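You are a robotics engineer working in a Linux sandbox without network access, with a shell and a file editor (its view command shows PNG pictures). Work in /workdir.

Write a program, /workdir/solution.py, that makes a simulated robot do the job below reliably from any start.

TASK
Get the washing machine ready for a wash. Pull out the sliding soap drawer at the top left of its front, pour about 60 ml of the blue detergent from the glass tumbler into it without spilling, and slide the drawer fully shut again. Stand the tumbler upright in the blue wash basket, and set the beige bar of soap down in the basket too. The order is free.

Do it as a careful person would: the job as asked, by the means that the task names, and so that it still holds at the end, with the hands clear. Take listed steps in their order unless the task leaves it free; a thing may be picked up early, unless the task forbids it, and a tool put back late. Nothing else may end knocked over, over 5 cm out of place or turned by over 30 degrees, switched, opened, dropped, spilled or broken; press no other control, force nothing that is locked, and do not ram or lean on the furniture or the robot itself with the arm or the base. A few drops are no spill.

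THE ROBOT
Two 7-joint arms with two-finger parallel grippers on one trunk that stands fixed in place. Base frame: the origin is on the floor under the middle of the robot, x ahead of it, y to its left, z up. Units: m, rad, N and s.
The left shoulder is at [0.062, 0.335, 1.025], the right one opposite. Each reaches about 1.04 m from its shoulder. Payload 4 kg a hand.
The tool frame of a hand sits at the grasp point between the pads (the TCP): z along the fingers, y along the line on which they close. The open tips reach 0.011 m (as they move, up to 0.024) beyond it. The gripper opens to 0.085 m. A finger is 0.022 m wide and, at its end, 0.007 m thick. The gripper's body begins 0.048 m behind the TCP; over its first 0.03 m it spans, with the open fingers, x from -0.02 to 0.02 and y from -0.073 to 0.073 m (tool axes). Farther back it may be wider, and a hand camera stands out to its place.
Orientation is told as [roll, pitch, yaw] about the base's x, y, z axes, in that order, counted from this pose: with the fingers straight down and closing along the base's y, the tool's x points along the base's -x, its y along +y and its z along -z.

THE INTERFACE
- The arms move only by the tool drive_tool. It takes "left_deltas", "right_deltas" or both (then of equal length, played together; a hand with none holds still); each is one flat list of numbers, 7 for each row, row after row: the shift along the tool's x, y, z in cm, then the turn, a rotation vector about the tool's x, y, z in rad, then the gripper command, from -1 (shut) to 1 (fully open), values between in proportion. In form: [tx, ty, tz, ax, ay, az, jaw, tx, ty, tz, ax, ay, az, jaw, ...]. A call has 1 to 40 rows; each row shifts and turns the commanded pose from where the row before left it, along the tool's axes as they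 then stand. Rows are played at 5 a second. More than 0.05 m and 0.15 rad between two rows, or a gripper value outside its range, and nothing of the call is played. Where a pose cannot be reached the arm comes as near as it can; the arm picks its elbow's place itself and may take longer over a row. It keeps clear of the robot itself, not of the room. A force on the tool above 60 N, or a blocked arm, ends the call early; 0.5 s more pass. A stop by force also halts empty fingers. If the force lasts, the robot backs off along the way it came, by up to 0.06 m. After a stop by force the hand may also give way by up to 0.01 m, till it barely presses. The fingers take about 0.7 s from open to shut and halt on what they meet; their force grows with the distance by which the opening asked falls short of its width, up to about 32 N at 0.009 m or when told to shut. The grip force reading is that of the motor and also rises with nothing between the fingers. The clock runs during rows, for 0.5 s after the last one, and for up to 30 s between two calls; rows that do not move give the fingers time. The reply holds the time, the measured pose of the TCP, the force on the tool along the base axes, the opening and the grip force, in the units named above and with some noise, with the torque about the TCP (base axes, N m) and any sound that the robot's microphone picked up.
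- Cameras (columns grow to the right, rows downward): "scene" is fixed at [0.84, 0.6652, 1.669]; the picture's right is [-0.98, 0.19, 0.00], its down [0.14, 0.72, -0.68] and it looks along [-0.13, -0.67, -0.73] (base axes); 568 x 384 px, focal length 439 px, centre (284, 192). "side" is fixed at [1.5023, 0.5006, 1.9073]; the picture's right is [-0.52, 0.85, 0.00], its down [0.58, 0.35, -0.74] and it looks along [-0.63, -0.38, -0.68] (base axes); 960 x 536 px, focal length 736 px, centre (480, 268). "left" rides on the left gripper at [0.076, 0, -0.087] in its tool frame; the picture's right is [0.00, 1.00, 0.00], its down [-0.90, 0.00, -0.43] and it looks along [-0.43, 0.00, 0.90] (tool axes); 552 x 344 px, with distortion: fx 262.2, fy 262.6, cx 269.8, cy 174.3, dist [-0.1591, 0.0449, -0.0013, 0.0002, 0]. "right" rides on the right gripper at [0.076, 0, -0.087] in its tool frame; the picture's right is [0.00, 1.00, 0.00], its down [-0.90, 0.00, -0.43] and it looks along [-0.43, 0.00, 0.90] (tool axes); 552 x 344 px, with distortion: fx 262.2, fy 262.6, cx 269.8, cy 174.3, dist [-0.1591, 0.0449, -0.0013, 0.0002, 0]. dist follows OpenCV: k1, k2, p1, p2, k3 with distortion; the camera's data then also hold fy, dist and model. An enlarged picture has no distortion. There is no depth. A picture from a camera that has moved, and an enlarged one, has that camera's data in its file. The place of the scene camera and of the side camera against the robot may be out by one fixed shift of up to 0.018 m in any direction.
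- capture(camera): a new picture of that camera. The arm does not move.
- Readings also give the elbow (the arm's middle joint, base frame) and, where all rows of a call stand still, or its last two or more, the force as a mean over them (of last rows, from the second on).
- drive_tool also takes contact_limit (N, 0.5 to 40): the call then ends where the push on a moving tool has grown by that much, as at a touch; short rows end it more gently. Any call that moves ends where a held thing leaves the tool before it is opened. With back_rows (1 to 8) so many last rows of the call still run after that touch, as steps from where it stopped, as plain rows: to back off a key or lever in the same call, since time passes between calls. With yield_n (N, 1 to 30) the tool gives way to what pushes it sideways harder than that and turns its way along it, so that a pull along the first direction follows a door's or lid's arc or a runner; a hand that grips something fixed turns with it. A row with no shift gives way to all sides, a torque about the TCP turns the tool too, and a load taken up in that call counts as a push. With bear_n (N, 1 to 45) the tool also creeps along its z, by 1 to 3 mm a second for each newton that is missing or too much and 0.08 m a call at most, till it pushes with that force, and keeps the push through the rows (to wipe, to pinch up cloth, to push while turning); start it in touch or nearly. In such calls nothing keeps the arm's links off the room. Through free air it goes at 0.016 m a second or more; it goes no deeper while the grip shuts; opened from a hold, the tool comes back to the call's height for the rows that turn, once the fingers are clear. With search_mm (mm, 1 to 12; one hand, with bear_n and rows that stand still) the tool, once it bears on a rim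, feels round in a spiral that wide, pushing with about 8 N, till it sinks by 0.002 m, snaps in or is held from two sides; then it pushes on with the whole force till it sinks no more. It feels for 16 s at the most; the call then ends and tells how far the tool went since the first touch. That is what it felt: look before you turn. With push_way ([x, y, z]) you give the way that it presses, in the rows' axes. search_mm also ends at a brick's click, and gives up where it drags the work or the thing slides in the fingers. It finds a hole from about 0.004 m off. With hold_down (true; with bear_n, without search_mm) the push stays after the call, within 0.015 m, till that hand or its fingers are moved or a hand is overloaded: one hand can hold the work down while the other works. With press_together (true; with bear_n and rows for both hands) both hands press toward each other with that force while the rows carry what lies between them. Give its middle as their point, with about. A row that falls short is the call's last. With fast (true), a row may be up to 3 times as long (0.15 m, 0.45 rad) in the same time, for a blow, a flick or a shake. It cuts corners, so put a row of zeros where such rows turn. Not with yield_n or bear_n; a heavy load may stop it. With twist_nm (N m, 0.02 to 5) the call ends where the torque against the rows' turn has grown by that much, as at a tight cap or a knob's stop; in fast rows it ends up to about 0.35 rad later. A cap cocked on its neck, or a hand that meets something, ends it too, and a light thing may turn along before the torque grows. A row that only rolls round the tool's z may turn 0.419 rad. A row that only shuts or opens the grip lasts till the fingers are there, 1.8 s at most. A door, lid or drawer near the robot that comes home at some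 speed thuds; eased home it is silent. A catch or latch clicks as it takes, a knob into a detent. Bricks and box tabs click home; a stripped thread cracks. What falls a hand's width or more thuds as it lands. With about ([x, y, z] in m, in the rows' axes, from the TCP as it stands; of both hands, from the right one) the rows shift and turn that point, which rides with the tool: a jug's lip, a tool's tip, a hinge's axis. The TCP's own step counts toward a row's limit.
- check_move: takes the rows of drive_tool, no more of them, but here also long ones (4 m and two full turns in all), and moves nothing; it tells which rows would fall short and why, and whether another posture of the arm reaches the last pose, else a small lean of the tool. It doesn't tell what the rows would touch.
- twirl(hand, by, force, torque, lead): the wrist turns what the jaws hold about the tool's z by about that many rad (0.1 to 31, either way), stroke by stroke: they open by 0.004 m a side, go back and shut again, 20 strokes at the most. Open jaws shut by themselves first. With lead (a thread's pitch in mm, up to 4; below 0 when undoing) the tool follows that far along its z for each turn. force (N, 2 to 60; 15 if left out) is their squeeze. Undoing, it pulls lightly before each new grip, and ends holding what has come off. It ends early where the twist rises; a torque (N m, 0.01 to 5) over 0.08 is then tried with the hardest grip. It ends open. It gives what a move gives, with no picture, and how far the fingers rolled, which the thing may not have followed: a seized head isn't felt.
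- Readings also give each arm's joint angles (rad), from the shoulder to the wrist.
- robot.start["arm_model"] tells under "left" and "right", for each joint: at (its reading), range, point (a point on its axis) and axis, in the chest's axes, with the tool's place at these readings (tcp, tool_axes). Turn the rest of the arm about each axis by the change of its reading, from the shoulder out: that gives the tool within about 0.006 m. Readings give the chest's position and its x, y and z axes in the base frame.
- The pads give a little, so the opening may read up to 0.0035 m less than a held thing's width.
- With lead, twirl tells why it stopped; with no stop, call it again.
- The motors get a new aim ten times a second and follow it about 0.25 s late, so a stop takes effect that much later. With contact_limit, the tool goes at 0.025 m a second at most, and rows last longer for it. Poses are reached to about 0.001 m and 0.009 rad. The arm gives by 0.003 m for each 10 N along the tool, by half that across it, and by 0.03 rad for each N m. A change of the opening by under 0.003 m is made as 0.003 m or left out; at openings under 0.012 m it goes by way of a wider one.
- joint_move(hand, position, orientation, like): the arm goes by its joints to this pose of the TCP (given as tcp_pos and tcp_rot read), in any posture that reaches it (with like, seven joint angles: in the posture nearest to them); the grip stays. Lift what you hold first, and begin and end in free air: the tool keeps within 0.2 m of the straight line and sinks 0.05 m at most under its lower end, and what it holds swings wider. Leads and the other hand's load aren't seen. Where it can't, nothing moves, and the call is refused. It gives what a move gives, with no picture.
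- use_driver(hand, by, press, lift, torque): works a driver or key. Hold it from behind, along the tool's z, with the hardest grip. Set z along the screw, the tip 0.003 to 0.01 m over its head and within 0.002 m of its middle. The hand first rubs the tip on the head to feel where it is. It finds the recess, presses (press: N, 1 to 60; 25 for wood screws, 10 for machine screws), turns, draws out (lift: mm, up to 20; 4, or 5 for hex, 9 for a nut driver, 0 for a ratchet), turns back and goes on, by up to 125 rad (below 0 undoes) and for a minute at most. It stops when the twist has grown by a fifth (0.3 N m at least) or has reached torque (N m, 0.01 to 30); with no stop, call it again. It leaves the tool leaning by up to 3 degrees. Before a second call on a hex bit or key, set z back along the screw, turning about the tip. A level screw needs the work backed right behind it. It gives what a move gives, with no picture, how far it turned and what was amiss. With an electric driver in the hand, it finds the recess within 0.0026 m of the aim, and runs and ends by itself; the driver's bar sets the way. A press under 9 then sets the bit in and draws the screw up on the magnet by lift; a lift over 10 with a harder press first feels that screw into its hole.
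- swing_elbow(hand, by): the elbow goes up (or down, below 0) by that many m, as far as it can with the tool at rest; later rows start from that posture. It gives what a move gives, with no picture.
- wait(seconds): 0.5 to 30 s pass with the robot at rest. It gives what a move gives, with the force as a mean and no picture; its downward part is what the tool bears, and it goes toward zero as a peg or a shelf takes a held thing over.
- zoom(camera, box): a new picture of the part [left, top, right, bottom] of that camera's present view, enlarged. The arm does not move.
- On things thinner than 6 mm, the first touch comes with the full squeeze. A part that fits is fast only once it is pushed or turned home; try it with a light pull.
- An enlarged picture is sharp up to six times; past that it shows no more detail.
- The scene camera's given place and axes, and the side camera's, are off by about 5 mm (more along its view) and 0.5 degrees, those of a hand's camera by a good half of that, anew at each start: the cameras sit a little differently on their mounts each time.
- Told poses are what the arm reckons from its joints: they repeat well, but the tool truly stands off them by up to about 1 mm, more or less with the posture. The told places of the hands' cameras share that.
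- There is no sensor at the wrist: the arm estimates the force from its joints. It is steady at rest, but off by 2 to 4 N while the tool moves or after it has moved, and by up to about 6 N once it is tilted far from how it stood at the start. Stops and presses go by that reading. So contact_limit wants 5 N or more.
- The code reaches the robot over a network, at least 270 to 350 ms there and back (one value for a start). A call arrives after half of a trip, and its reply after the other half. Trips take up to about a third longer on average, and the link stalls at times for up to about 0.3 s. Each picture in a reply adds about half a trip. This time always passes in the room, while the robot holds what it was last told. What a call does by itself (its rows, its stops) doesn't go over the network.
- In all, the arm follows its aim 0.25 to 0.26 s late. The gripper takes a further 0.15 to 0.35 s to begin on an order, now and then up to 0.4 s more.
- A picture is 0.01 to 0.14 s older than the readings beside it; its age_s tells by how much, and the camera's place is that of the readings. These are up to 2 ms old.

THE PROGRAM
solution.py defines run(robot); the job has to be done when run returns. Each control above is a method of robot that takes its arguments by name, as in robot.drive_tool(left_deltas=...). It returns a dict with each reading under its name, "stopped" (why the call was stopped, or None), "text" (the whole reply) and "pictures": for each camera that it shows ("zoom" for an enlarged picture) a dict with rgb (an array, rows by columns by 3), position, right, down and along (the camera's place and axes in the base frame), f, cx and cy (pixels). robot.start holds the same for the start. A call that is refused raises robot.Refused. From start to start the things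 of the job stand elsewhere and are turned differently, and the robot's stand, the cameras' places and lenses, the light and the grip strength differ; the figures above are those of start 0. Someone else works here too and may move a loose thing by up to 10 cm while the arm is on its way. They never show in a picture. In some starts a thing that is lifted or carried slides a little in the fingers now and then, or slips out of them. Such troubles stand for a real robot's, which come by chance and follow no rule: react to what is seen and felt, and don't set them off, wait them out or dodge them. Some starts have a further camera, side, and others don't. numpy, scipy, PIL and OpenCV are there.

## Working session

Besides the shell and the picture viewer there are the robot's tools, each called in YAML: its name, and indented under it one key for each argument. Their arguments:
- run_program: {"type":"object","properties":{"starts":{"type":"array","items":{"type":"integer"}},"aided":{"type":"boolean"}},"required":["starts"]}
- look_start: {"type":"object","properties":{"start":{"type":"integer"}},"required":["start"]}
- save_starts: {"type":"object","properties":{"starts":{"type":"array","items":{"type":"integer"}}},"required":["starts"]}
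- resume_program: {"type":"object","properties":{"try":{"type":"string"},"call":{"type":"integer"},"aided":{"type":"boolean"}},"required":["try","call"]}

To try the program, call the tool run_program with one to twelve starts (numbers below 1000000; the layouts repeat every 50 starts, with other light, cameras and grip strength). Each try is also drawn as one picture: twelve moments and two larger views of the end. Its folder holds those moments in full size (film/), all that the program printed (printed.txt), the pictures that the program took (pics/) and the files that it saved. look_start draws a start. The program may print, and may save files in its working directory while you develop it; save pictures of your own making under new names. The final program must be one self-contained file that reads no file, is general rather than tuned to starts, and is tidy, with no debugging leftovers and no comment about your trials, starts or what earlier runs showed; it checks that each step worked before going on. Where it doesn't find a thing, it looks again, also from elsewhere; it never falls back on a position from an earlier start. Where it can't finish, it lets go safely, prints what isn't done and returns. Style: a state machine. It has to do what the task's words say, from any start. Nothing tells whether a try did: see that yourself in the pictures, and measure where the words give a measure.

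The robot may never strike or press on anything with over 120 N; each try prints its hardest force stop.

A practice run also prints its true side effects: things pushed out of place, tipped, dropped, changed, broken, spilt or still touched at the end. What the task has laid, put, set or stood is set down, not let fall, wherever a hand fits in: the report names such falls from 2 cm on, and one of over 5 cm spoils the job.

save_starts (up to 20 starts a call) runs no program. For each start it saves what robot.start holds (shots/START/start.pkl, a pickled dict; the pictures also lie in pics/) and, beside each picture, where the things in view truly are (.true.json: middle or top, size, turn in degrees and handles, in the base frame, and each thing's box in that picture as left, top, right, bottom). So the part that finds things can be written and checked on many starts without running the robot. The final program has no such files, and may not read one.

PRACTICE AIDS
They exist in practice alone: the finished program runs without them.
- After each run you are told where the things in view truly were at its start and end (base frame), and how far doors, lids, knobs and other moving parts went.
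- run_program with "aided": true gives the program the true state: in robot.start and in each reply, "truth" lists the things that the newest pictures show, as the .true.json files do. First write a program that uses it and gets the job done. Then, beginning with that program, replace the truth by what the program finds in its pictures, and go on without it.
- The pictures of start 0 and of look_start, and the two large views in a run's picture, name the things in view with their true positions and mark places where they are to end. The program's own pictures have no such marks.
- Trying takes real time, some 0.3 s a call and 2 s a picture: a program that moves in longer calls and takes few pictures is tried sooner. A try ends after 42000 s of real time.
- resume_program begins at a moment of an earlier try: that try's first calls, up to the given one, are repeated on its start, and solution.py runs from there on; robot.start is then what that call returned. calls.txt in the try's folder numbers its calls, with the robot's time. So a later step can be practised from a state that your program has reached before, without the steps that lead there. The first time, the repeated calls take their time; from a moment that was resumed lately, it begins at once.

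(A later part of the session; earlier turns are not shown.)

```bash
cd /workdir; cat src/p0_head.py src/p1_arm.py
```

```text
"""Get the washing machine ready for a wash.

A state machine (class Job) finds the machine and the things on its top, sets the soap
down in the basket, pulls the soap drawer out, pours the dose into the main compartment,
gauges what is left in the tumbler, shuts the drawer and stands the tumbler in the basket.

Poses are 4 x 4 matrices in the base frame, often in batches.  The machine's frame lies
on the floor under the middle of the shut handle's face: x into the machine, y to the left.
Loose things have their frame in the middle of their underside.
"""
import itertools
from collections import Counter
from types import SimpleNamespace

import cv2
import numpy as np
from scipy.ndimage import map_coordinates
from scipy.optimize import brentq
from scipy.spatial.transform import Rotation

HANDS = ("left", "right")
DEG = np.pi / 180

# The machine, in its own frame.
TOP = 0.85
TOP_X, TOP_Y = (0.024, 0.575), (-0.488, 0.110)
HANDLE_Z, HANDLE_HEIGHT = 0.7535, 0.024
DRAWER_TOP, DRAWER_BOX_X = 0.825, 0.049
MAIN_COMPARTMENT_Y = 0.042

# The loose things.
SOAP = (0.085, 0.055, 0.040)
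BASKET_RIM, BASKET_BASE = (0.171, 0.131), (0.152, 0.113)    # half sizes
BASKET_HEIGHT, BASKET_FLOOR, BASKET_CORNER, BASKET_TUBE = 0.114, 0.004, 0.05, 0.005
TUMBLER_HEIGHT, TUMBLER_FLOOR, TUMBLER_WALL = 0.09, 0.006, 0.002
TUMBLER_RADII = (0.026, 0.0325)                             # outside, at foot and rim
RIM_RADIUS = 0.0308                                         # of the dark ring as which the rim shows

DOSE_ML, DOSE_SLACK_ML = 60.0, 6.0
LIP_HEAD = 0.0028       # detergent stops running while it still stands this far over the lip
RIDE_LEAN = 1.5 * DEG   # a tumbler that has ridden up between the fingers leans this much towards its lip

# The hand.
FULL_GAP = 0.085
HANDLE_GAP = 0.055      # the opening with which the fingers go round the handle
SOAP_SQUEEZE = 0.0055   # shutting this far under the soap's width holds it and does not crack it
WRIST_TO_TCP = 0.3095
ROW_S = 0.2


class Trouble(Exception):
    """A step did not work; the state machine decides how to go on."""


class NoWay(Trouble):
    """No motion of the arms does the step as things stand."""


# --------------------------------------------------------------------------- geometry

def shift(x=0.0, y=0.0, z=0.0):
    x, y, z = np.broadcast_arrays(x, y, z)
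    pose = np.tile(np.eye(4), x.shape + (1, 1))
    pose[..., 0, 3], pose[..., 1, 3], pose[..., 2, 3] = x, y, z
    return pose


def turn(axis, angle):
    angle = np.asarray(angle, float)
    i, j = {"x": (1, 2), "y": (2, 0), "z": (0, 1)}[axis]
    pose = np.tile(np.eye(4), angle.shape + (1, 1))
    pose[..., i, i] = pose[..., j, j] = np.cos(angle)
    pose[..., j, i], pose[..., i, j] = np.sin(angle), -np.sin(angle)
    return pose


def planar(x, y, yaw=0.0, z=0.0):
    return shift(x, y, z) @ turn("z", yaw)


def pointing(heading, dip):
    """Tool turn with the fingers along a heading, dipped below level, the camera on top."""
    level = np.array([[0, 0, 1, 0], [0, -1, 0, 0], [1, 0, 0, 0], [0, 0, 0, 1.0]])
    return turn("z", heading) @ turn("y", dip) @ level


def inv(pose):
    return np.linalg.inv(pose)


def place_of(pose):
    return pose[..., :3, 3]


def yaw_of(pose):
    return np.arctan2(pose[..., 1, 0], pose[..., 0, 0])


def bearing(origin, target):
    return np.arctan2(target[..., 1] - origin[..., 1], target[..., 0] - origin[..., 0])


def apply(pose, points):
    """Points (..., n, 3) carried by poses (..., 4, 4)."""
    return np.asarray(points) @ np.swapaxes(pose[..., :3, :3], -1, -2) + pose[..., None, :3, 3]


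def norm(vectors):
    return np.linalg.norm(vectors, axis=-1)


def unit(vectors):
    return vectors / norm(vectors)[..., None]


def wrap(angle):
    return (angle + np.pi) % (2 * np.pi) - np.pi


def rotvec(matrix):
    flat = Rotation.from_matrix(matrix.reshape(-1, 3, 3)).as_rotvec()
    return flat.reshape(matrix.shape[:-1])


def apart(a, b):
    """Distance and angle between poses."""
    cos = ((a[..., :3, :3] * b[..., :3, :3]).sum((-1, -2)) - 1) / 2
    return norm(place_of(a) - place_of(b)), np.arccos(np.clip(cos, -1, 1))


def blend(a, b, shares):
    """Poses (..., len(shares), 4, 4) on the straight way from a to b."""
    shares = np.asarray(shares)[:, None]
    spin = rotvec(np.swapaxes(a[..., :3, :3], -1, -2) @ b[..., :3, :3])[..., None, :] * shares
    way = shift(z=np.zeros(spin.shape[:-1]))
    part = Rotation.from_rotvec(spin.reshape(-1, 3)).as_matrix().reshape(spin.shape + (3,))
    way[..., :3, :3] = a[..., None, :3, :3] @ part
    way[..., :3, 3] = place_of(a)[..., None, :] + (place_of(b) - place_of(a))[..., None, :] * shares
    return way


def sequence(*poses):
    """Key poses (n, k, 4, 4) from k batches of poses."""
    return np.stack(np.broadcast_arrays(*(np.reshape(p, (-1, 4, 4)) for p in poses)), axis=1)


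def options(**choices):
    """Every combination of the given choices, as arrays by name."""
    mesh = np.meshgrid(*choices.values(), indexing="ij")
    return SimpleNamespace(**{name: m.ravel() for name, m in zip(choices, mesh)})


def shortfall(value, wanted):
    return np.clip(1 - value / wanted, 0, None) ** 2


# --------------------------------------------------------------------------- arms and room

class Arm:
    """Kinematics of one arm, for batches of postures."""

    def __init__(self, model, chest):
        self.at = np.array(model["at"])
        self.low, self.high = np.array(model["range"]).T
        self.points = np.array(model["point"]) + chest
        self.axes = unit(np.array(model["axis"]))
        self.tool = shift(*(np.array(model["tcp"]) + chest))
        self.tool[:3, :3] = Rotation.from_matrix(np.array(model["tool_axes"]).T).as_matrix()
        tool, points, axes = self.forward(np.zeros((1, 7)))
        self.signs = np.sign(axes[0].sum(1))
        self.straight_tool = tool[0, :3, :3]
        self.shoulder = np.array([*points[0, 0, :2], points[0, 1, 2]])
        self.upper, self.fore = np.diff(points[0, [1, 3, 5], 2])

    def forward(self, q):
        """Tool poses, and a point and the axis of every joint."""
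        rot, offset = np.tile(np.eye(3), (len(q), 1, 1)), np.zeros((len(q), 3))
        points, axes = [], []
        for point, axis, angle in zip(self.points, self.axes, (q - self.at).T[..., None, None]):
            points.append(rot @ point + offset)
            axes.append(rot @ axis)
            k = np.cross(np.eye(3), axis)
            rot = rot @ (np.eye(3) + np.sin(angle) * k + (1 - np.cos(angle)) * (k @ k))
            offset = points[-1] - rot @ point
        moved = shift(*offset.T)
        moved[:, :3, :3] = rot
        return moved @ self.tool, np.stack(points, 1), np.stack(axes, 1)

    def pursue(self, q, target, rounds):
        """Least joint motion towards the target poses, which is how the arm itself moves."""
        for _ in range(rounds):
            tool, points, axes = self.forward(q)
            jac = np.concatenate([np.cross(axes, place_of(tool)[:, None] - points), 0.3 * axes], 2)
            spin = np.cross(tool[:, :3, :3], target[..., :3, :3], axis=-2).sum(-1) / 2
            miss = np.concatenate([place_of(target) - place_of(tool), 0.3 * spin], 1)
            gram = jac.transpose(0, 2, 1) @ jac + 2e-5 * np.eye(6)
            q = q + np.clip((jac @ np.linalg.solve(gram, miss[..., None]))[..., 0], -0.4, 0.4)
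        return q

    def stretch(self, poses):
        """Distance from the shoulder to the wrist."""
        return norm(place_of(poses) - WRIST_TO_TCP * poses[..., :3, 2] - self.shoulder)

    def postures(self, poses, swivel, flip):
        """Joint angles for poses, the elbow swung from its top place, the wrist either way."""
        line = place_of(poses) - WRIST_TO_TCP * poses[:, :3, 2] - self.shoulder
        span = np.clip(norm(line), 0.2, self.upper + self.fore - 1e-3)
        side = unit(np.cross([0, 0, 1.0], line))
        out = (np.cos(swivel)[:, None] * np.cross(unit(line), side) + np.sin(swivel)[:, None] * side)
        cos = (self.upper ** 2 + span ** 2 - self.fore ** 2) / (2 * self.upper * span)
        upper = cos[:, None] * unit(line) + np.sqrt(1 - cos ** 2)[:, None] * out
        hinge = np.cross(out, unit(line))
        elbow = np.stack([np.cross(hinge, upper), hinge, upper], -1)
        bend = np.arccos((span ** 2 - self.upper ** 2 - self.fore ** 2) / (2 * self.upper * self.fore))
        forearm = elbow @ turn("y", bend)[:, :3, :3]
        wrist = forearm.transpose(0, 2, 1) @ poses[:, :3, :3] @ self.straight_tool.T

        def angles(rot, sign):
            return [np.arctan2(sign * rot[:, 1, 2], sign * rot[:, 0, 2]),
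                    sign * np.arccos(np.clip(rot[:, 2, 2], -1, 1)),
                    np.arctan2(sign * rot[:, 2, 1], -sign * rot[:, 2, 0])]

        ahead = np.where((upper * line)[:, :2].sum(1) >= 0, 1, -1)
        q = np.stack(angles(elbow, ahead) + [bend] + angles(wrist, flip), 1) * self.signs
        return self.pursue(q, poses, 4)

    def joint_room(self, q):
        return np.minimum(q - self.low, self.high - q).min(-1)

    @staticmethod
    def links(points):
        """Middles of spheres along the upper arm and the forearm."""
        shoulder, elbow, wrist = (points[..., i, None, :] for i in (1, 3, 5))
        upper = shoulder + (elbow - shoulder) * np.array([[0.52], [0.68], [0.84], [1.0]])
        return np.concatenate([upper, elbow + (wrist - elbow) * np.arange(1, 6)[:, None] / 6], -2)


def tip_reach(gap):
    """How far the finger tips stand out beyond the TCP."""
    return 0.024 - 0.013 * (gap / FULL_GAP) ** 2.6


def hand_spheres(gap, held_gap=None):
    """The hand as spheres in the tool frame: x, y, z, radius, wanted clearance."""
    tip = tip_reach(gap if held_gap is None else held_gap)
    spheres = [(0, 0, -0.31, 0.052, 0.04), (0, 0, -0.27, 0.044, 0.03), (0, 0, -0.09, 0.03, 0.02),
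               (-0.043, 0, -0.091, 0.02, 0.02), (-0.043, 0, -0.109, 0.02, 0.02),
               (0.08, 0, -0.097, 0.024, 0.02)]
    spheres += [(0, 0, z, 0.039, 0.02) for z in np.linspace(-0.24, -0.12, 6)]
    for s in (-1, 1):
        spheres += [(0.055, s * 0.026, -0.148, 0.026, 0.02), (0, s * 0.015, -0.07, 0.024, 0.02),
                    (0, s * (0.038 + 0.22 * gap), -0.078, 0.021, 0.02),
                    (0, s * (gap / 2 + 0.014), tip - 0.055, 0.021, 0.015),
                    (0, s * (gap / 2 + 0.005), tip - 0.026, 0.013, 0.01)]
        spheres += [(x, s * (gap / 2 + 0.004), tip - 0.006, 0.0075, 0.008) for x in (-0.005, 0.005)]
    return np.array(spheres)


def behind_the_tips(spheres):
    return spheres[spheres[:, 2] < -0.03]


def box_distance(points, low, high):
    out = np.maximum(np.subtract(low, points), points - high)
    return norm(np.maximum(out, 0)) + np.minimum(out.max(-1), 0)


class World:
    """What is known of the room and the things, and how far points are from them."""

    # Keep-out boxes (low corner, high corner) in the machine's frame.
    ROOM = [((TOP_X[0], TOP_Y[0], 0), (TOP_X[1], TOP_Y[1], TOP)),       # the machine
            ((-0.008, -0.215, 0.75), (0.03, -0.16, 0.805)),             # its dial
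            ((-0.035, -0.43, 0), (0.03, 0.05, 0.675)),                  # its door
            ((0.58, -2, 0), (2, 2, 3)),                                 # the wall
            ((0.27, -2, 1.39), (1, 0.02, 3)),                           # the wall cupboard
            ((0.22, 0.22, 0.85), (1, 2, 3)),                            # heater and taps
            ((-0.03, 0.16, 0), (1, 2, 0.89)),                           # the sink
            ((0.03, -2, 0), (1, -0.5, 0.85)),                           # the side table
            ((0.08, -2, 0), (1, -0.74, 1.05))]                          # what stands on it
    # The robot's own beam, column, mast and arm bases, and all behind it, in the base frame.
    BODY = [((-0.11, -0.5, 0.65), (0.175, 0.5, 0.75)), ((-0.12, -0.12, 0), (0.12, 0.12, 0.7)),
            ((-0.1, -0.04, 0), (-0.02, 0.04, 2)), ((-2, -2, 0), (-0.2, 2, 3)),
            ((0.01, 0.275, 0), (0.11, 0.385, 1.07)), ((0.01, -0.385, 0), (0.11, -0.275, 1.07))]

    def __init__(self):
        self.machine = self.basket = self.soap = self.tumbler = None
        self.soap_size = SOAP
        self.drawer_out = 0.0

    def basket_distance(self, points):
        local = apply(inv(self.basket), points)
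        up = np.clip(local[..., 2:] / BASKET_HEIGHT, 0, 1)
        half = np.add(BASKET_BASE, up * np.subtract(BASKET_RIM, BASKET_BASE)) - 0.005
        out = np.abs(local[..., :2]) - half + BASKET_CORNER
        wall = norm(np.maximum(out, 0)) + np.minimum(out.max(-1), 0) - BASKET_CORNER
        wall_distance = np.hypot(wall, np.maximum(local[..., 2] - BASKET_HEIGHT + 0.004, 0)) - 0.005
        return wall_distance, wall

    def in_basket(self, pose):
        return self.basket is not None and self.basket_distance(place_of(pose)[None])[1][0] < 0

    def ground(self, pose):
        """The height of what a thing at this place stands on."""
        return TOP + BASKET_FLOOR * self.in_basket(pose)

    def stand(self, name, pose):
        """Note that a thing stands under this pose."""
        setattr(self, name, planar(*place_of(pose)[:2], yaw_of(pose) if name == "soap" else 0.0, self.ground(pose)))

    def things_distance(self, points, skip=()):
        near = np.full(points.shape[:-1], 1.0)
        if self.basket is not None:
            near = np.minimum(near, self.basket_distance(points)[0])
        if self.soap is not None and "soap" not in skip:
            x, y, z = self.soap_size
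            local = apply(inv(self.soap), points)
            near = np.minimum(near, box_distance(local, (-x / 2, -y / 2, 0), (x / 2, y / 2, z)))
        if self.tumbler is not None and "tumbler" not in skip:
            local = points - place_of(self.tumbler)
            out = np.stack([norm(local[..., :2]) - TUMBLER_RADII[1], local[..., 2] - TUMBLER_HEIGHT], -1)
            near = np.minimum(near, norm(np.maximum(out, 0)) + np.minimum(out.max(-1), 0))
        return near

    def distance(self, points, skip=()):
        room = list(self.ROOM)
        if "drawer" not in skip:
            room += [((TOP_X[0] - self.drawer_out, -0.107, 0.725), (0.03, 0.107, DRAWER_TOP)),
                     ((-self.drawer_out, -0.063, 0.74), (0.03, 0.063, 0.767))]
        if self.basket is None:
            room += [((TOP_X[0], TOP_Y[0], 0), (TOP_X[1], TOP_Y[1], TOP + BASKET_HEIGHT))]
        near = self.things_distance(points, skip).ravel()
        flat = points.reshape(-1, 3)
        for boxes, local in ((room, apply(inv(self.machine), flat)), (self.BODY, flat)):
            for low, high in boxes:
                close = np.flatnonzero(((local > np.subtract(low, 0.12)) & (local < np.add(high, 0.12))).all(1))
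                near[close] = np.minimum(near[close], box_distance(local[close], low, high))
        return near.reshape(points.shape[:-1])


# --------------------------------------------------------------------------- moving

class Mover:
    """Plans motions of the arms within their joints' ranges and clear of the room, and plays them."""

    DOWN = np.diag([-1.0, 1.0, -1.0])       # the tool's axes at orientation [0, 0, 0]
    LINK_RADIUS = 0.058

    def __init__(self, robot, world):
        self.robot, self.world, self.reading = robot, world, robot.start
        chest = np.array(robot.start["chest position"])
        self.arms = {hand: Arm(robot.start["arm_model"][hand], chest) for hand in HANDS}
        self.aim = {hand: self.pose(hand) for hand in HANDS}
        self.jaw = {hand: 1.0 for hand in HANDS}
        self.rest = {}      # the posture in which each arm waits while the other works
        self.sounds = ""    # what has been heard during moves
        self.random = np.random.default_rng(0)

    def pose(self, hand):
        pose = shift(*self.reading[hand + "_tcp_pos"])
        pose[:3, :3] = Rotation.from_euler("xyz", self.reading[hand + "_tcp_rot"]).as_matrix() @ self.DOWN
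        return pose

    def joints(self, hand):
        return np.array(self.reading[hand + "_joint angles"])

    def gap(self, hand):
        return self.reading[hand + "_finger_gap"]

    def grip_force(self, hand):
        return self.reading[hand + "_gripper_force"]

    def squeezes(self, hand):
        """Whether something keeps the fingers from the opening that was asked."""
        return self.gap(hand) > (self.jaw[hand] + 1) / 2 * FULL_GAP + 0.0012 or self.grip_force(hand) > 2.5

    # ---- costs: infinite where a motion is not possible, near zero where it has room to spare

    @staticmethod
    def crowding(clear, wanted):
        """Cost of the clearances (n, steps, spheres)."""
        least = clear.min(1)
        cost = shortfall(least, wanted)
        return np.where((least < 0.2 * wanted).any(1), np.inf, 3 * cost.max(1) + 0.3 * cost.sum(1))

    def other_arm_distance(self, hand, points):
        other = HANDS[hand == "left"]
        tool, joints, _ = self.arms[other].forward(self.rest.get(other, self.joints(other))[None])
        near = np.full(points.shape[:-1], 1.0)
        for a, b, radius in ((joints[0, 1], joints[0, 3], 0.07), (joints[0, 3], joints[0, 5], 0.07),
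                             (joints[0, 5], place_of(tool[0]), 0.1)):
            share = np.clip((points - a) @ (b - a) / ((b - a) @ (b - a)), 0, 1)
            near = np.minimum(near, norm(points - a - share[..., None] * (b - a)) - radius)
        return near

    def hand_cost(self, poses, spheres, skip=()):
        points = apply(poses, spheres[:, :3])
        return self.crowding(self.world.distance(points, skip) - spheres[:, 3], spheres[:, 4])

    def reach_cost(self, hand, poses):
        arm = self.arms[hand]
        stretch = arm.stretch(poses)
        spare = arm.upper + arm.fore - stretch.max(1)
        cost = 3 * shortfall(spare, 0.04) + 2 * shortfall(stretch.min(1) - 0.25, 0.1)
        return np.where((spare < 0.003) | (stretch.min(1) < 0.26), np.inf, cost)

    def arm_clearances(self, hand, q, spheres):
        """For postures (n, steps, 7): the tool poses, the links' clearances, the hand's from the other arm."""
        arm = self.arms[hand]
        tool, joints, _ = arm.forward(q.reshape(-1, 7))
        tool = tool.reshape(q.shape[:2] + (4, 4))
        links = arm.links(joints).reshape(q.shape[:2] + (-1, 3))
        clear = np.minimum(self.world.distance(links), self.other_arm_distance(hand, links)) - self.LINK_RADIUS
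        return tool, clear, self.other_arm_distance(hand, apply(tool, spheres[:, :3])) - spheres[:, 3]

    def posture_cost(self, hand, q, spheres):
        """Cost of sequences of postures, and their tool poses."""
        tool, links, hands = self.arm_clearances(hand, q, spheres)
        room = self.arms[hand].joint_room(q).min(1)
        cost = self.crowding(links, 0.05) + self.crowding(hands, 0.06) + 4 * shortfall(room, 0.45)
        return np.where(room < 0.08, np.inf, cost), tool

    # ---- planning

    def plan(self, keys, cost, spheres, hands=HANDS, skip=(), from_here=False, load=None):
        """The best of the options keys (n, k, 4, 4): which hand, which option, which first posture.

        cost: one for each option, or for each hand and option.
        from_here: the hand goes on from where it is; else it may first travel to any posture.
        load: the spheres of a held thing, in the tool frame.
        """
        costs = dict(zip(hands, np.broadcast_to(cost, (len(hands), len(keys)))))
        ranked = []
        for hand in hands:
            total = costs[hand] + self.reach_cost(hand, keys)
            fit = np.flatnonzero(np.isfinite(total))
            fit = fit[np.argsort(total[fit])[:2500]]
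            if len(fit):
                total[fit] += self.hand_cost(keys[fit], spheres, skip)
                ranked += [(total[i], hand, i) for i in fit if np.isfinite(total[i])]
        ranked.sort()
        size, found, first = 150 if from_here else 20, [], 0
        for stride in (1, 1, 1, 2, 2, 3, 4, 6, 8, 12, 16, 24, 32):
            batch, first = ranked[first:first + size * stride:stride], first + size * stride
            if not batch or found and min(f[0] for f in found) < batch[0][0] + 0.1 + 0.1 * stride:
                break
            for hand in hands:
                picks = np.array([i for _, h, i in batch if h == hand], int)
                if len(picks):
                    found += self.rehearse(hand, keys, picks, costs[hand], spheres, skip, from_here, load)
        for total, hand, index, q in sorted(found, key=lambda f: f[0])[:12:2]:
            way = None if from_here else self.way_to(hand, q)
            if from_here or way is not None:
                return SimpleNamespace(hand=hand, index=index, keys=keys[index], way=way, cost=total)
        raise NoWay("no clear way for the arm")

    def rate(self, hand, keys, spheres, skip):
        """The cost of each of a few options for this hand."""
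        costs = np.full(len(keys), np.inf)
        for total, _, index, _ in self.rehearse(hand, keys, np.arange(len(keys)), np.zeros(len(keys)), spheres, skip):
            costs[index] = min(costs[index], total)
        return costs

    def rehearse(self, hand, keys, picks, cost, spheres, skip, from_here=False, load=None):
        """Follow the picked options as the arm would; gives (cost, hand, option, first posture)."""
        arm, keys = self.arms[hand], keys[picks]
        if from_here:
            keys = np.concatenate([np.broadcast_to(self.aim[hand], keys[:, :1].shape), keys], 1)
        path = [keys[:, :1]]
        for a, b in zip(keys.swapaxes(0, 1), keys.swapaxes(0, 1)[1:]):
            far, angle = apart(a, b)
            steps = int(max(far.max() / 0.025, angle.max() / 0.12)) + 1
            path.append(blend(a, b, np.arange(1, steps + 1) / steps))
        path = np.concatenate(path, 1)
        ahead = path[:, 1:] if from_here else path
        base = cost[picks] + self.hand_cost(ahead, spheres, skip) + self.reach_cost(hand, ahead)
        if load is not None:
            clear = self.world.things_distance(apply(ahead, load[:, :3]), skip) - load[:, 3]
            base += self.crowding(clear, load[:, 4])
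        usable = np.flatnonzero(np.isfinite(base))
        if not len(usable):
            return []
        if from_here:
            which, q = usable, np.tile(self.joints(hand), (len(usable), 1))
        else:
            o = options(which=usable, swivel=np.arange(-75, 76, 25) * DEG, flip=(1, -1))
            which, q = o.which, arm.postures(path[o.which, 0], o.swivel, o.flip)
        postures = []
        for targets in path[which].swapaxes(0, 1):
            q = arm.pursue(q, targets, 2)
            postures.append(q)
        postures = np.stack(postures, 1)
        total, tool = self.posture_cost(hand, postures[:, 1:] if from_here else postures, spheres)
        far, angle = apart(tool, ahead[which])
        total += base[which] + np.where((far + 0.3 * angle).max(1) > 0.004, np.inf, 0)
        if path.shape[1] > 1:
            far, angle = apart(path[which, 1:], path[which, :-1])
            haste = np.abs(np.diff(postures, axis=1)).max(2) / (far / 0.3 + angle + 0.02)
            total += 0.1 * np.clip(haste.max(1) - 2, 0, None) ** 2
        if not from_here:
            change = np.abs(postures[:, 0] - self.joints(hand))
            total += 0.03 * change.sum(1) + 0.15 * o.swivel ** 2
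        return [(t, hand, picks[w], p[0]) for t, w, p in zip(total, which, postures) if np.isfinite(t)]

    def way_to(self, hand, goal):
        """Postures to pass on the way to a goal posture, or None: straight, else bent round what is in the way."""
        arm, start, spheres = self.arms[hand], self.joints(hand), hand_spheres(FULL_GAP)
        weights = np.array([np.interp(np.linspace(0, 3, 49), range(4), knot) for knot in np.eye(4)]).T

        def judge(vias):
            q = weights[:, :1] * start + weights[:, 1:3] @ vias + weights[:, 3:] * goal
            tool, links, hands = self.arm_clearances(hand, q, spheres)
            room = self.world.distance(apply(tool, spheres[:, :3])) - spheres[:, 3]
            clear = np.concatenate([links, hands, room], 2)
            needed = 0.05
            for end in (0, -1):
                gone = apart(tool, tool[:, [end]])[0][..., None]
                needed = np.minimum(needed, 0.7 * clear[:, [end]].min(2, keepdims=True) - 0.002 + 0.15 * gone)
            lack = np.clip(needed - clear, 0, None).max(2)
            return lack.max(1) < 0.003, 20 * lack.sum(1) + 0.2 * norm(np.diff(q, axis=1)).sum(1)

        straight = start + (goal - start) * np.array([[1 / 3], [2 / 3]])
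        if judge(straight[None])[0][0]:
            return [goal]
        for spread in (0.25, 0.5, 0.8):
            vias, best = straight[None], None
            for round_ in range(7):
                noise = self.random.standard_normal((60, 2, 7)) + self.random.standard_normal((60, 1, 7))
                tried = vias[np.arange(60) % len(vias)] + 0.7 * spread * 0.8 ** round_ * noise
                vias = np.concatenate([vias, np.clip(tried, arm.low + 0.25, arm.high - 0.25)])
                clear, cost = judge(vias)
                best = vias[np.where(clear, cost, np.inf).argmin()] if clear.any() else best
                vias = vias[np.argsort(cost)[:5]]
                if best is not None and round_ >= 2:
                    return [*best, goal]
        return None

    # ---- acting

    def travel(self, hand, way):
        """Go by the joints, in hops so short that the tool keeps near their straight lines."""
        arm = self.arms[hand]
        for goal in way:
            start = self.joints(hand)
            postures = start + (goal - start) * np.linspace(0, 1, 25)[:, None]
            tools = arm.forward(postures)[0]
            first = 0
            while first < 24:
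                for last in range(24, first, -1):
                    line = np.linspace(place_of(tools[first]), place_of(tools[last]), last - first + 1)
                    if norm(line - place_of(tools[first:last + 1])).max() < 0.04:
                        break
                self.hop(hand, tools[last], postures[last])
                first = last

    def hop(self, hand, pose, posture):
        rot = pose[:3, :3] @ self.DOWN
        yaw = np.arctan2(rot[1, 0], rot[0, 0])
        rest = turn("z", -yaw)[:3, :3] @ rot
        angles = [np.arctan2(-rest[1, 2], rest[1, 1]), np.arctan2(-rest[2, 0], rest[0, 0]), yaw]
        try:
            self.reading = self.robot.joint_move(hand=hand, position=place_of(pose).tolist(),
                                                 orientation=[float(a) for a in angles],
                                                 like=posture.tolist())
        except self.robot.Refused as refusal:
            raise Trouble(f"a move by the joints was refused ({refusal})")
        self.aim[hand] = pose
        self.settle(hand)
        if self.reading["stopped"]:
            raise Trouble(self.reading["stopped"])

    def settle(self, hand, pressing=False):
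        """Take the measured pose for the commanded one after a stop, and where the two part with no load."""
        far, angle = apart(self.aim[hand], self.pose(hand))
        if self.reading["stopped"] or not pressing and (far > 0.002 or angle > 0.014):
            self.aim[hand] = self.pose(hand)
        return far, angle

    def drive(self, hand, keys, speed=0.12, spin=0.5, **feel):
        """Go straight through key poses, easing in and out.  Gives whether a touch held the tool back."""
        poses = [self.aim[hand]]
        for key in np.reshape(keys, (-1, 4, 4)):
            far, angle = apart(poses[-1], key)
            steps = int(max(far / speed, angle / spin) / ROW_S) + 1
            poses += list(blend(poses[-1], key, np.arange(1, steps + 1) / steps))
        while len(poses) > 1:
            part, poses = poses[:39], poses[min(38, len(poses) - 1):]
            part.insert(1, blend(part[0], part[1], [0.35])[0])
            part.insert(-1, blend(part[-2], part[-1], [0.65])[0])
            steps = inv(np.array(part[:-1])) @ np.array(part[1:])
            rows = np.column_stack([100 * place_of(steps), rotvec(steps[:, :3, :3]),
                                    np.full(len(steps), self.jaw[hand])])
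            self.reading = self.robot.drive_tool(**{hand + "_deltas": rows.ravel().tolist()}, **feel)
            self.aim[hand] = part[-1]
            self.sounds += str(self.reading.get("heard", ""))
            stopped, feeling = self.reading["stopped"], "contact_limit" in feel
            far, angle = self.settle(hand, feeling)
            if feeling and ("as much as was asked" in stopped if stopped else far > 0.012):
                return True
            if stopped:
                raise Trouble(stopped)
            if far > 0.012 or angle > 0.07:
                raise Trouble("the arm fell short of its aim")
        return False

    def set_gap(self, hand, gap):
        """Open or shut the fingers; gives the opening that they reach."""
        self.jaw[hand] = float(np.clip(2 * gap / FULL_GAP - 1, -1, 1))
        self.reading = self.robot.drive_tool(**{hand + "_deltas": [0.0] * 6 + [self.jaw[hand]]})
        return self.gap(hand)

    def wait(self, seconds):
        self.reading = self.robot.wait(seconds=seconds)
```

```bash
cd /workdir; cat src/p4_job.py | head -330
```

```text
# --------------------------------------------------------------------------- the job

class Job:
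    """The state machine.  Each state is a method that gives the name of the next state."""

    GOALS = {"soap": "the soap is not in the basket",
             "dose": "the dose of detergent is not in the drawer",
             "drawer": "the drawer is not shut",
             "tumbler": "the tumbler does not stand in the basket"}
    THINGS = ("basket", "soap", "tumbler")
    NEEDS = {"soap": {"soap", "basket"}, "dose": {"tumbler", "basket"}, "drawer": set(),
             "tumbler": {"tumbler", "basket"}}
    # The goals in their order, each with the number of troubles after which it is passed over.
    ORDER = (("soap", 3), ("dose", 8), ("drawer", 5), ("soap", 6), ("tumbler", 6))
    PATIENCE = 9        # troubles with one goal after which the job is given up
    MOVED = 0.012       # a thing that is found this far from its place needs a new plan

    def __init__(self, robot):
        self.robot, self.world = robot, World()
        self.mover = Mover(robot, self.world)
        self.ways = Ways(self.mover, self.world)
        first = {camera: self.masked(camera, data) for camera, data in robot.start["pictures"].items()}
        self.camera = inv(self.mover.pose("left")) @ first["left"].pose     # in the tool frame
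        self.overviews = list(first.values())
        self.hand = None        # the hand that is away from its rest
        self.held = None        # the thing in that hand, and how it is held
        self.way_out = []       # poses through which that hand gets clear
        self.lost, self.stowed = set(self.THINGS), set()
        self.vain_views = []    # places from which a search saw nothing
        self.surveyed = self.handle_felt = self.drawer_open = False
        self.full_ml = self.left_ml = None
        self.gauged, self.pours = True, 0
        self.firm_tilt = None   # the tilt of the last pour, if the tumbler sat firm through it
        self.goal, self.troubles = "survey", Counter()

    def run(self):
        state = "choose"
        while state != "end":
            try:
                state = getattr(self, state)()
            except (Trouble, self.robot.Refused) as trouble:
                print(f"{state}: {trouble}")
                self.troubles[self.goal] += 1
                state = "recover" if self.troubles[self.goal] < self.PATIENCE else "give_up"
        for goal, lack in self.GOALS.items():
            if not self.reached(goal):
                print("Not done:", lack)

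    def reached(self, goal):
        if goal == "dose":
            return self.full_ml is not None and self.full_ml - self.left_ml > DOSE_ML - DOSE_SLACK_ML
        return not self.world.drawer_out if goal == "drawer" else goal in self.stowed

    # ---- states: finding the way

    def choose(self):
        """Take up the first goal that is neither reached nor given up."""
        if not self.surveyed:
            return "survey" if self.troubles["survey"] < 5 else "give_up"
        for self.goal, patience in self.ORDER:
            if not self.reached(self.goal) and self.troubles[self.goal] < patience:
                return "find_things" if self.lost else "begin"
        self.goal = "finish"
        return "finish"

    def begin(self):
        """The first step towards the goal."""
        if self.goal != "dose":
            return "shut_drawer" if self.goal == "drawer" else "take_for_basket"
        if not self.gauged:
            return "gauge_from_afar"
        if not self.drawer_open:
            return "shut_drawer" if self.world.drawer_out else "open_drawer"
        return "take_to_pour"

    def survey(self):
        """Find the machine from afar, and take the arms aside."""
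        if not self.place_machine():
            tries = self.troubles["survey"] + 1
            for hand in HANDS:
                self.mover.drive(hand, self.mover.aim[hand] @ turn("z", 0.7 * tries * (-1) ** tries))
                self.overviews.append(self.picture(hand))
            raise Trouble("the machine is not to be seen")
        for hand in HANDS:
            if hand not in self.mover.rest:
                plan = self.mover.plan(*self.ways.rest(hand), hand_spheres(FULL_GAP), (hand,))
                self.mover.travel(hand, plan.way)
                self.mover.rest[hand] = plan.way[-1]
        self.overviews += [self.picture(camera) for camera in self.robot.start["pictures"] if camera not in HANDS]
        self.place_machine()
        return "measure_machine"

    def place_machine(self):
        rough = find_machine_roughly(self.overviews)
        self.world.machine = self.world.machine if rough is None else rough
        return self.world.machine is not None

    def measure_machine(self):
        """Look down on the edges of the machine's top."""
        front = apply(self.world.machine, lattice((-0.02, 0.25), np.add(TOP_Y, (-0.03, 0.03)), [TOP]))
        for picture in self.search(front, (0.45, 0.38), (85, 78), from_x=0.05):
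            machine = find_machine(picture, self.world.machine)
            if machine is not None:
                self.world.machine, self.surveyed = machine, True
                return "choose"
            self.overviews.append(picture)
        raise Trouble("the edges of the machine's top are not to be seen")

    def find_things(self):
        """Look for what has no known place, from here and then from elsewhere."""
        top = apply(self.world.machine, lattice((0.08, 0.3, 0.52), (-0.43, -0.19, 0.07), [TOP + 0.05]))
        here = [self.picture(self.hand)] if self.hand else []
        for picture in itertools.chain(here, self.search(top, (0.55, 0.45), (60, 50, 70))):
            for name in self.THINGS:
                if name in self.lost and place_of(picture.pose)[2] > TOP + 0.2:
                    self.find(name, picture)
            if not self.lost:
                return "choose"
        if self.lost & self.NEEDS[self.goal]:
            raise Trouble("not to be found: " + ", ".join(sorted(self.lost)))
        return "choose" if self.reached(self.goal) else "begin"

    def finish(self):
        self.park()
        return "end"

    def recover(self):
        """Put down what is held, get clear, and have the things looked for anew."""
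        if self.held:
            self.get_clear()
            try:
                self.put_aside()
            except NoWay:
                self.lower_till_it_stands()
        self.let_go()
        self.lost |= set(self.THINGS) - self.stowed
        return "choose"

    def give_up(self):
        """Lower a held thing onto the machine till it stands, let go and leave."""
        for step in (self.lower_till_it_stands, self.let_go, self.park):
            try:
                step()
            except (Trouble, self.robot.Refused) as trouble:
                print(f"give_up: {trouble}")
        return "end"

    # ---- states: soap and tumbler into the basket

    def take_for_basket(self):
        try:
            self.take(self.goal, lambda: self.ways.basket_move(self.goal), BASKET_HEIGHT + 0.025)
        except NoWay:
            return "bring_nearer"
        return "stow"

    def bring_nearer(self):
        """Move a thing that no hand can take where it has to go to a handier place on the top."""
        name = "soap" if self.goal == "soap" else "tumbler"
        self.troubles[self.goal] += 1
        self.take(name, lambda: self.ways.mere_pick_up(name), 0.025)
        self.put_aside()
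        return "choose"

    def stow(self):
        """Set the held thing down in the basket, and see that it is there."""
        name, hand, stepped_back = self.held.name, self.hand, False
        drop_off = self.ways.soap_drop_off if name == "soap" else self.ways.tumbler_drop_off
        for slack in 0.004 * np.arange(1, 6):       # each view reads a little differently, so ask less each time
            over, down = self.plan_carry(*drop_off(hand, self.held.grip)).keys
            self.carry(over)
            slid, moved = self.check_grip(), self.glimpse_basket(self.picture(hand))
            if moved is None and not stepped_back:
                stepped_back = self.step_back_from_basket()
            elif slid < slack and (moved or 0) < slack + 0.004:
                break
        else:
            raise Trouble("the basket or the held thing keeps moving")
        self.way_out = [over]
        self.set_down(down)
        self.way_out.insert(0, shift(z=0.02) @ self.mover.aim[hand])
        self.get_clear()
        self.look_again(name)
        if name not in self.stowed:
            raise Trouble(f"the {name} is not in the basket")
        return "choose"

    def glimpse_basket(self, picture):
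        """Find the basket past the held thing; gives how far it has moved, or None where it does not show."""
        return self.find("basket", picture.hide(apply(self.held_pose(), self.held.outline)), glimpse=True)

    def step_back_from_basket(self):
        around = apply(self.world.basket, lattice((-0.2, 0.2), (-0.16, 0.16), [BASKET_HEIGHT]))
        for picture in self.search(around, (0.4, 0.33), (55, 45, 65)):
            if self.glimpse_basket(picture) is not None:
                return True
        self.lost.add("basket")
        raise Trouble("the basket is not where it was")

    # ---- states: the drawer

    def open_drawer(self):
        """Feel for the handle, pinch it and pull."""
        keys, cost, o = self.ways.drawer_pull()
        plan = self.mover.plan(keys, cost, behind_the_tips(hand_spheres(HANDLE_GAP)), skip=("drawer",))
        self.go(plan, HANDLE_GAP if self.handle_felt else 0.0)
        before, grip, pulled, off, clear = inv(self.world.machine) @ plan.keys[1:]
        self.way_out = [plan.keys[1], plan.keys[0]]
        self.reach(before)
        if not self.handle_felt:
            if not self.push_handle(before, 0.018, 6):
                raise Trouble("the finger tips did not meet the handle")
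            self.world.machine, self.handle_felt = self.world.machine @ shift(self.tips_x()), True
            self.reach(before)
            self.mover.set_gap(self.hand, HANDLE_GAP)
        if self.reach(grip, contact_limit=10):
            raise Trouble("the fingers met something before the handle")
        if abs(self.mover.set_gap(self.hand, 0.0) - HANDLE_HEIGHT) > 0.012:
            raise Trouble("the fingers missed the handle")
        self.world.drawer_out = o.out[plan.index]
        self.way_out = [self.world.machine @ off, self.world.machine @ clear]
        self.reach(pulled, speed=0.05)
        if self.mover.gap(self.hand) < HANDLE_HEIGHT / 2:
            raise Trouble("the handle slipped from the fingers")
        self.drawer_open = True
        self.mover.set_gap(self.hand, HANDLE_GAP)
        self.get_clear()
        return "choose"

    def shut_drawer(self):
        """Ease the drawer home with the finger tips, till it clicks or stops where it stood at first."""
        keys, cost, _ = self.ways.drawer_push()
        plan = self.mover.plan(keys, cost, behind_the_tips(hand_spheres(0.0)), skip=("drawer",))
        self.go(plan, 0.0)
        before = inv(self.world.machine) @ plan.keys[1]
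        self.way_out, self.drawer_open = [plan.keys[1], plan.keys[0]], False
        self.reach(before)
        self.mover.sounds = ""
        for beyond, force in ((0.012, 18), (0.02, 28), (0.035, 40)):
            self.push_handle(before, beyond, force)
            if "click" in self.mover.sounds and self.tips_x() > -0.003:
                break
        if not -0.003 < self.tips_x() < 0.008:
            raise Trouble("the drawer does not go home")
        self.world.drawer_out = 0.0
        self.way_out = list(plan.keys[3:])
        self.get_clear()
        return "choose"

    def push_handle(self, tool, beyond, force):
        """Push along the drawer's run, the last bit slowly; gives whether the force was felt."""
        return any(self.reach(with_tips_at(x, tool, 0.0), speed=speed, contact_limit=force)
                   for x, speed in ((-0.015, 0.025), (beyond, 0.008)) if x > self.tips_x())

    def tips_x(self):
        return tips_x(inv(self.world.machine) @ self.mover.pose(self.hand), 0.0)

    def reach(self, pose, **how):
        """Drive to a pose in the machine's frame."""
        return self.mover.drive(self.hand, self.world.machine @ pose, **how)

    # ---- states: pouring

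    def take_to_pour(self):
        tilt = 75 * DEG if self.full_ml is None else self.tilt()
        try:
            self.take("tumbler", lambda: self.ways.pour_move(tilt), 0.025)
        except NoWay:
            return "gauge_from_afar" if self.full_ml is None else "bring_nearer"
        return "pour"

    def tilt(self):
        """The tilt that leaves a dose less than there was; more, step by step, where pours keep falling short."""
        lag = 0.0 if self.firm_tilt is None else self.firm_tilt - tilt_to_keep(self.left_ml)
        return tilt_to_keep(self.full_ml - DOSE_ML) + np.clip(lag, 0, min(self.pours ** 2, 15) * DEG)

    def ridden_up(self):
        """Whether the tapered tumbler has slid up between the fingers, so that they stand closer."""
        return self.mover.gap(self.hand) < self.held.gap - 0.0006

    def pour(self):
        """Tilt the tumbler about its lip, let it run till it stops, and right it again."""
        tilt, brim = self.tilt(), tilt_to_keep(self.left_ml, 0.0)
        dry = max(min(brim, tilt) - 10 * DEG, 0.0)
        keys, cost, o = self.ways.pour_from_here(self.hand, self.held.grip, tilt)
        plan = self.plan_carry(keys, cost)

        def tilted(first, last):
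            angles = np.linspace(first, last, int(abs(last - first) / (4 * DEG)) + 2)[1:]
            return self.ways.pouring(o.heading[plan.index], o.azimuth[plan.index], angles) @ self.held.grip

        self.carry(plan.keys[0])
        self.check_grip()
        self.way_out = list(tilted(dry, 0.0))
        self.carry(tilted(0.0, dry), spin=15 * DEG)
        tilt -= RIDE_LEAN * self.ridden_up()
        self.gauged, self.way_out = False, list(tilted(tilt, 0.0))
        for first, last in itertools.pairwise(np.linspace(dry, tilt, 4)):
            self.check_grip()
            self.carry(tilted(first, last), spin=5 * DEG)
        self.mover.wait(9)
        self.pours, self.firm_tilt = self.pours + 1, None if self.ridden_up() else tilt
        self.check_grip()
        self.carry(tilted(tilt, dry), spin=12 * DEG)
        self.mover.wait(1)
        self.carry(tilted(dry, 0.0), spin=20 * DEG)
        self.way_out = []
        return "gauge"

    def gauge(self):
        """Stand the tumbler on the machine and read what is left in it."""
        self.put_aside()
        self.read_level(self.picture(self.hand))
        if not self.reached("dose"):
            self.troubles["dose"] += 1
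        return "choose"

    def gauge_from_afar(self):
        axis = apply(self.world.tumbler, lattice([0], [0], (0, TUMBLER_HEIGHT)))
        if not any(map(self.read_level, self.search(axis, (0.25, 0.3), (40, 34, 46)))):
            raise Trouble("the level of the detergent is not to be seen")
        return "choose"

    def read_level(self, picture):
        """Find the tumbler in a picture and its level in an enlarged one; gives whether both show."""
        level = None
        if self.find("tumbler", picture) is not None:
            close_up = self.enlarge(picture, apply(self.world.tumbler, tumbler_outline()))
            level = find_level(close_up, self.world.tumbler)
```

```bash
cd /workdir; cat src/p4_job.py | tail -n +331
```

```text
        self.gauged = level is not None
        if self.gauged:
            self.left_ml = volume_ml(level)
            self.full_ml = self.full_ml or self.left_ml
            print(f"{self.left_ml:.0f} ml in the tumbler, {self.full_ml - self.left_ml:.0f} ml poured")
        return self.gauged

    # ---- looking

    def capture(self, camera):
        return self.robot.capture(camera=camera)["pictures"][camera]

    def picture(self, camera):
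        return self.masked(camera, self.capture(camera))

    def enlarge(self, picture, points):
        """An enlarged picture of points that the working hand's camera has in its present picture."""
        reply = self.robot.zoom(camera=self.hand, box=picture.box_round(points, 0.3))
        return self.masked(self.hand, reply["pictures"]["zoom"])

    def masked(self, camera, data):
        picture = Picture(data)
        return picture.hide_fingers(self.mover.pose(camera), self.mover.gap(camera)) if camera in HANDS else picture

    def search(self, points, distances, elevations, from_x=-np.inf):
        """Pictures of the points from a few places (beyond an x of the machine), away from those tried in vain."""
        dip = -np.arcsin(self.held.grip[2, 2]) if self.held else None
        keys, cost, eyes, shows = self.ways.views(points, distances, elevations, self.camera, dip)
        cost[apply(inv(self.world.machine), eyes)[:, 0] < from_x] = np.inf
        wanted = np.ones(len(points))
        for _ in range(4):
            total = cost + 10 * np.average(~shows, axis=1, weights=wanted)
            total += sum(4 * shortfall(norm(eyes - eye), 0.35) for eye in self.vain_views)
            if self.held:
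                plan = self.plan_carry(keys, total)
                self.carry(plan.keys)
            else:
                plan = self.mover.plan(keys, total, hand_spheres(FULL_GAP) + (0, 0, 0, 0.03, 0.03))
                self.go(plan, FULL_GAP)
            yield self.picture(self.hand)
            self.vain_views.append(eyes[plan.index])
            wanted[shows[plan.index]] *= 0.25

    def find(self, name, picture, glimpse=False):
        """Put a thing where the picture shows it; gives how far it has moved, or None where it does not show."""
        world, before = self.world, getattr(self.world, name)
        if name == "basket":
            found = find_basket(picture, world, glimpse)
        elif name == "soap":
            found, world.soap_size = find_soap(picture, world)
        else:
            found = find_tumbler(picture, world, self.enlarge)
        if found is None:
            return None
        far, angle = (0.0, 0.0) if before is None else apart(before, found)
        moved = far + angle * {"basket": 0.15, "soap": 0.06, "tumbler": 0.0}[name]
        setattr(world, name, found)
        self.lost.discard(name)
        if name != "basket":
            self.stowed = self.stowed | {name} if world.in_basket(found) else self.stowed - {name}
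        elif moved > self.MOVED:
            for inside in self.stowed:
                setattr(world, inside, found @ inv(before) @ getattr(world, inside))
        return moved

    def look_again(self, name, others=()):
        """Find a thing from where the hand is, and others if they show; gives whether any has been moved."""
        for _ in range(2):
            picture = self.picture(self.hand)
            moved = self.find(name, picture)
            if moved is not None:
                shifts = [self.find(other, picture) or 0 for other in others]
                return moved > self.MOVED or max(shifts, default=0) > 2 * self.MOVED
        self.lost.add(name)
        raise Trouble(f"the {name} is not where it was")

    def seen_in_hand(self):
        """Where the hand's camera sees the held thing, in the tool frame, or None."""
        if self.held.name == "soap":
            picture = Picture(self.capture(self.hand)).hide_palm(self.mover.pose(self.hand))
            seen = find_held_soap(picture, self.held_pose(), self.world.soap_size)
        else:
            seen = find_held_tumbler(self.picture(self.hand), self.held_pose())
        return None if seen is None else place_of(inv(self.mover.pose(self.hand)) @ seen)

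    def check_grip(self):
        """Allow for it where the held thing has slid in the fingers; gives by how much it has."""
        held, seen = self.held, self.seen_in_hand()
        if seen is None:
            return 0.0
        slide = (seen - held.seen) * (1, 0, 1)
        if norm(slide) < 0.004:
            return 0.0
        held.seen, held.grip, held.slid = seen, held.grip @ shift(*-slide), held.slid + norm(slide)
        return norm(slide)

    # ---- handling

    def go(self, plan, gap):
        """Send the other hand to rest, and this one to the plan's first pose."""
        if self.hand != plan.hand:
            self.park()
        self.hand = plan.hand
        self.mover.travel(plan.hand, plan.way)
        if abs(self.mover.gap(plan.hand) - gap) > 0.003:
            self.mover.set_gap(plan.hand, gap)

    def park(self):
        if self.hand:
            way = self.mover.way_to(self.hand, self.mover.rest[self.hand])
            if way is None:
                raise Trouble("no clear way back to rest")
            self.mover.travel(self.hand, way)
            self.hand = None

    def get_clear(self):
        way, self.way_out = self.way_out, []
        if way and self.held:
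            self.carry(way)
        elif way:
            self.mover.drive(self.hand, way, speed=0.1)

    def width(self, name):
        return self.world.soap_size[1] if name == "soap" else 2 * np.mean(TUMBLER_RADII)

    def plan_take(self, name, keys, cost):
        return self.mover.plan(keys, cost, hand_spheres(FULL_GAP, self.width(name)), skip=(name,))

    def come_up_to(self, name, move):
        """Bring the open fingers up to a thing, looking on the way whether it is still there; gives the grip."""
        for _ in range(4):
            planned = getattr(self.world, name)
            plan = self.plan_take(name, *move())
            off, near, grip = inv(planned) @ plan.keys[:3]
            self.go(plan, FULL_GAP)
            if self.look_again(name, [other for other in self.THINGS if other not in self.stowed | {name}]):
                continue
            if self.goal == "dose" and self.full_ml is None and not self.read_level(self.picture(self.hand)):
                raise Trouble("the level of the detergent is not to be seen")
            for step in (near, blend(near, grip, [0.35])[0]):
                self.way_out = [getattr(self.world, name) @ key for key in (near, off)]
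                self.mover.drive(self.hand, getattr(self.world, name) @ step, speed=0.08)
                if self.look_again(name):
                    break
            else:
                return grip
            self.get_clear()
        raise Trouble(f"the {name} keeps moving")

    def take(self, name, move, lift):
        """Grip a thing, the brittle soap gently, and lift it."""
        grip, width = self.come_up_to(name, move), self.width(name)
        if self.mover.drive(self.hand, getattr(self.world, name) @ grip, contact_limit=9):
            raise Trouble(f"the fingers met something on their way round the {name}")
        gap = self.mover.set_gap(self.hand, width - SOAP_SQUEEZE if name == "soap" else 0.0)
        if self.mover.grip_force(self.hand) < 4.5:
            self.mover.set_gap(self.hand, width + 0.004)
            gap = self.mover.set_gap(self.hand, width - SOAP_SQUEEZE - 0.002)
        if abs(gap - width) > 0.009 or not self.mover.squeezes(self.hand):
            raise Trouble(f"the fingers missed the {name}")
        outline = soap_outline(self.world.soap_size) if name == "soap" else tumbler_outline()
        grip = turn("z", -np.arctan2(grip[1, 2], grip[0, 2])) @ grip       # a held thing heads as the fingers do
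        self.held = SimpleNamespace(name=name, outline=outline, grip=grip, gap=gap, seen=place_of(inv(grip)), slid=0.0)
        seen = self.seen_in_hand()
        if seen is not None:
            if norm(np.cross(seen - self.held.seen, unit(seen - place_of(self.camera)))) > self.MOVED:
                self.held = None
                raise Trouble(f"the {name} does not sit well between the fingers")
            self.held.seen = seen
        setattr(self.world, name, None)
        self.stowed.discard(name)
        stood, self.way_out = self.held_pose(), []
        for height, speed in ((0.015, 0.04), (lift, 0.08)):
            self.carry(shift(z=height) @ stood @ self.held.grip, speed=speed)
            if self.check_grip() > 0.01:
                self.set_down(stood @ self.held.grip)
                self.way_out = [self.mover.aim[self.hand] @ shift(z=-0.09)]
                raise Trouble(f"the {name} has slid in the fingers")

    def held_pose(self):
        return self.mover.pose(self.hand) @ inv(self.held.grip)

    def plan_carry(self, keys, cost):
        spheres = soap_spheres(self.world.soap_size) if self.held.name == "soap" else tumbler_spheres()
        return self.mover.plan(keys, cost, hand_spheres(self.open_gap(), self.held.gap), (self.hand,),
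                               from_here=True, load=carried(spheres, inv(self.held.grip)))

    def open_gap(self):
        return min(self.held.gap + 0.022, FULL_GAP)

    def holding(self):
        return self.mover.gap(self.hand) > self.held.gap - 0.012 and self.mover.squeezes(self.hand)

    def carry(self, keys, speed=0.08, spin=0.4, **feel):
        """Move the held thing, and notice where it leaves the fingers."""
        try:
            return self.mover.drive(self.hand, keys, speed, spin, **feel)
        finally:
            if not self.holding() or "left the tool" in (self.mover.reading["stopped"] or ""):
                self.mover.wait(1)
            if not self.holding():
                self.way_out = [shift(z=0.06) @ self.mover.aim[self.hand]]
                name, self.held = self.held.name, None
                raise Trouble(f"the {name} has slipped from the fingers")

    def set_down(self, tool):
        """Lower the held thing till it stands, and open the fingers.  One that has slid may hang askew."""
        name, doubt = self.held.name, min(self.held.slid, 0.01)
        above = shift(z=0.015 + doubt) @ tool
        if self.mover.aim[self.hand][2, 3] > above[2, 3] and self.carry(above, contact_limit=9):
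            raise Trouble(f"the {name} or the hand met something on the way down")
        self.carry(shift(z=-0.004 - doubt) @ tool, speed=0.008, contact_limit=6)
        pose = self.held_pose()
        self.mover.set_gap(self.hand, self.open_gap())
        self.held = None
        self.world.stand(name, pose)

    def lower_till_it_stands(self):
        """Bring a held thing down on the machine by feel alone."""
        if self.held:
            self.get_clear()
            over = self.ways.onto_the_top(self.held_pose()) @ self.held.grip
            self.carry(over, contact_limit=9)
            self.carry(shift(z=-0.2) @ over, speed=0.015, contact_limit=6)
            self.way_out = [self.mover.aim[self.hand] @ shift(z=-0.08)]

    def let_go(self):
        if self.hand:
            self.held = None
            self.mover.set_gap(self.hand, self.mover.gap(self.hand) + 0.03)
            self.get_clear()

    def way_aside(self):
        """Keys that set the held thing on the top, if possible where it can be taken on to the basket."""
        name, plans = self.held.name, []
        keys, cost = self.ways.set_aside(self.hand, self.held.grip)
        for _ in range(10):
            try:
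                plans.append(self.plan_carry(keys, cost))
                self.world.stand(name, plans[-1].keys[-2] @ inv(self.held.grip))
                self.plan_take(name, *self.ways.basket_move(name))
                return plans[-1].keys
            except NoWay:
                if not plans:
                    raise
                far, angle = apart(keys[:, -2], plans[-1].keys[-2])
                cost = cost + 10 * ((far < 0.07) & (angle < 35 * DEG))
            finally:
                setattr(self.world, name, None)
        return plans[0].keys

    def put_aside(self):
        """Stand the held thing on a free part of the machine's top."""
        for _ in range(3):
            self.check_grip()
            onto, high, over, down, off = self.way_aside()
            self.carry([onto, high, over])
            if not self.check_grip():
                break
        self.way_out = [over]
        self.set_down(down)
        self.way_out = [self.mover.aim[self.hand] @ shift(z=-0.06), off]
        self.get_clear()


def run(robot):
    Job(robot).run()
```

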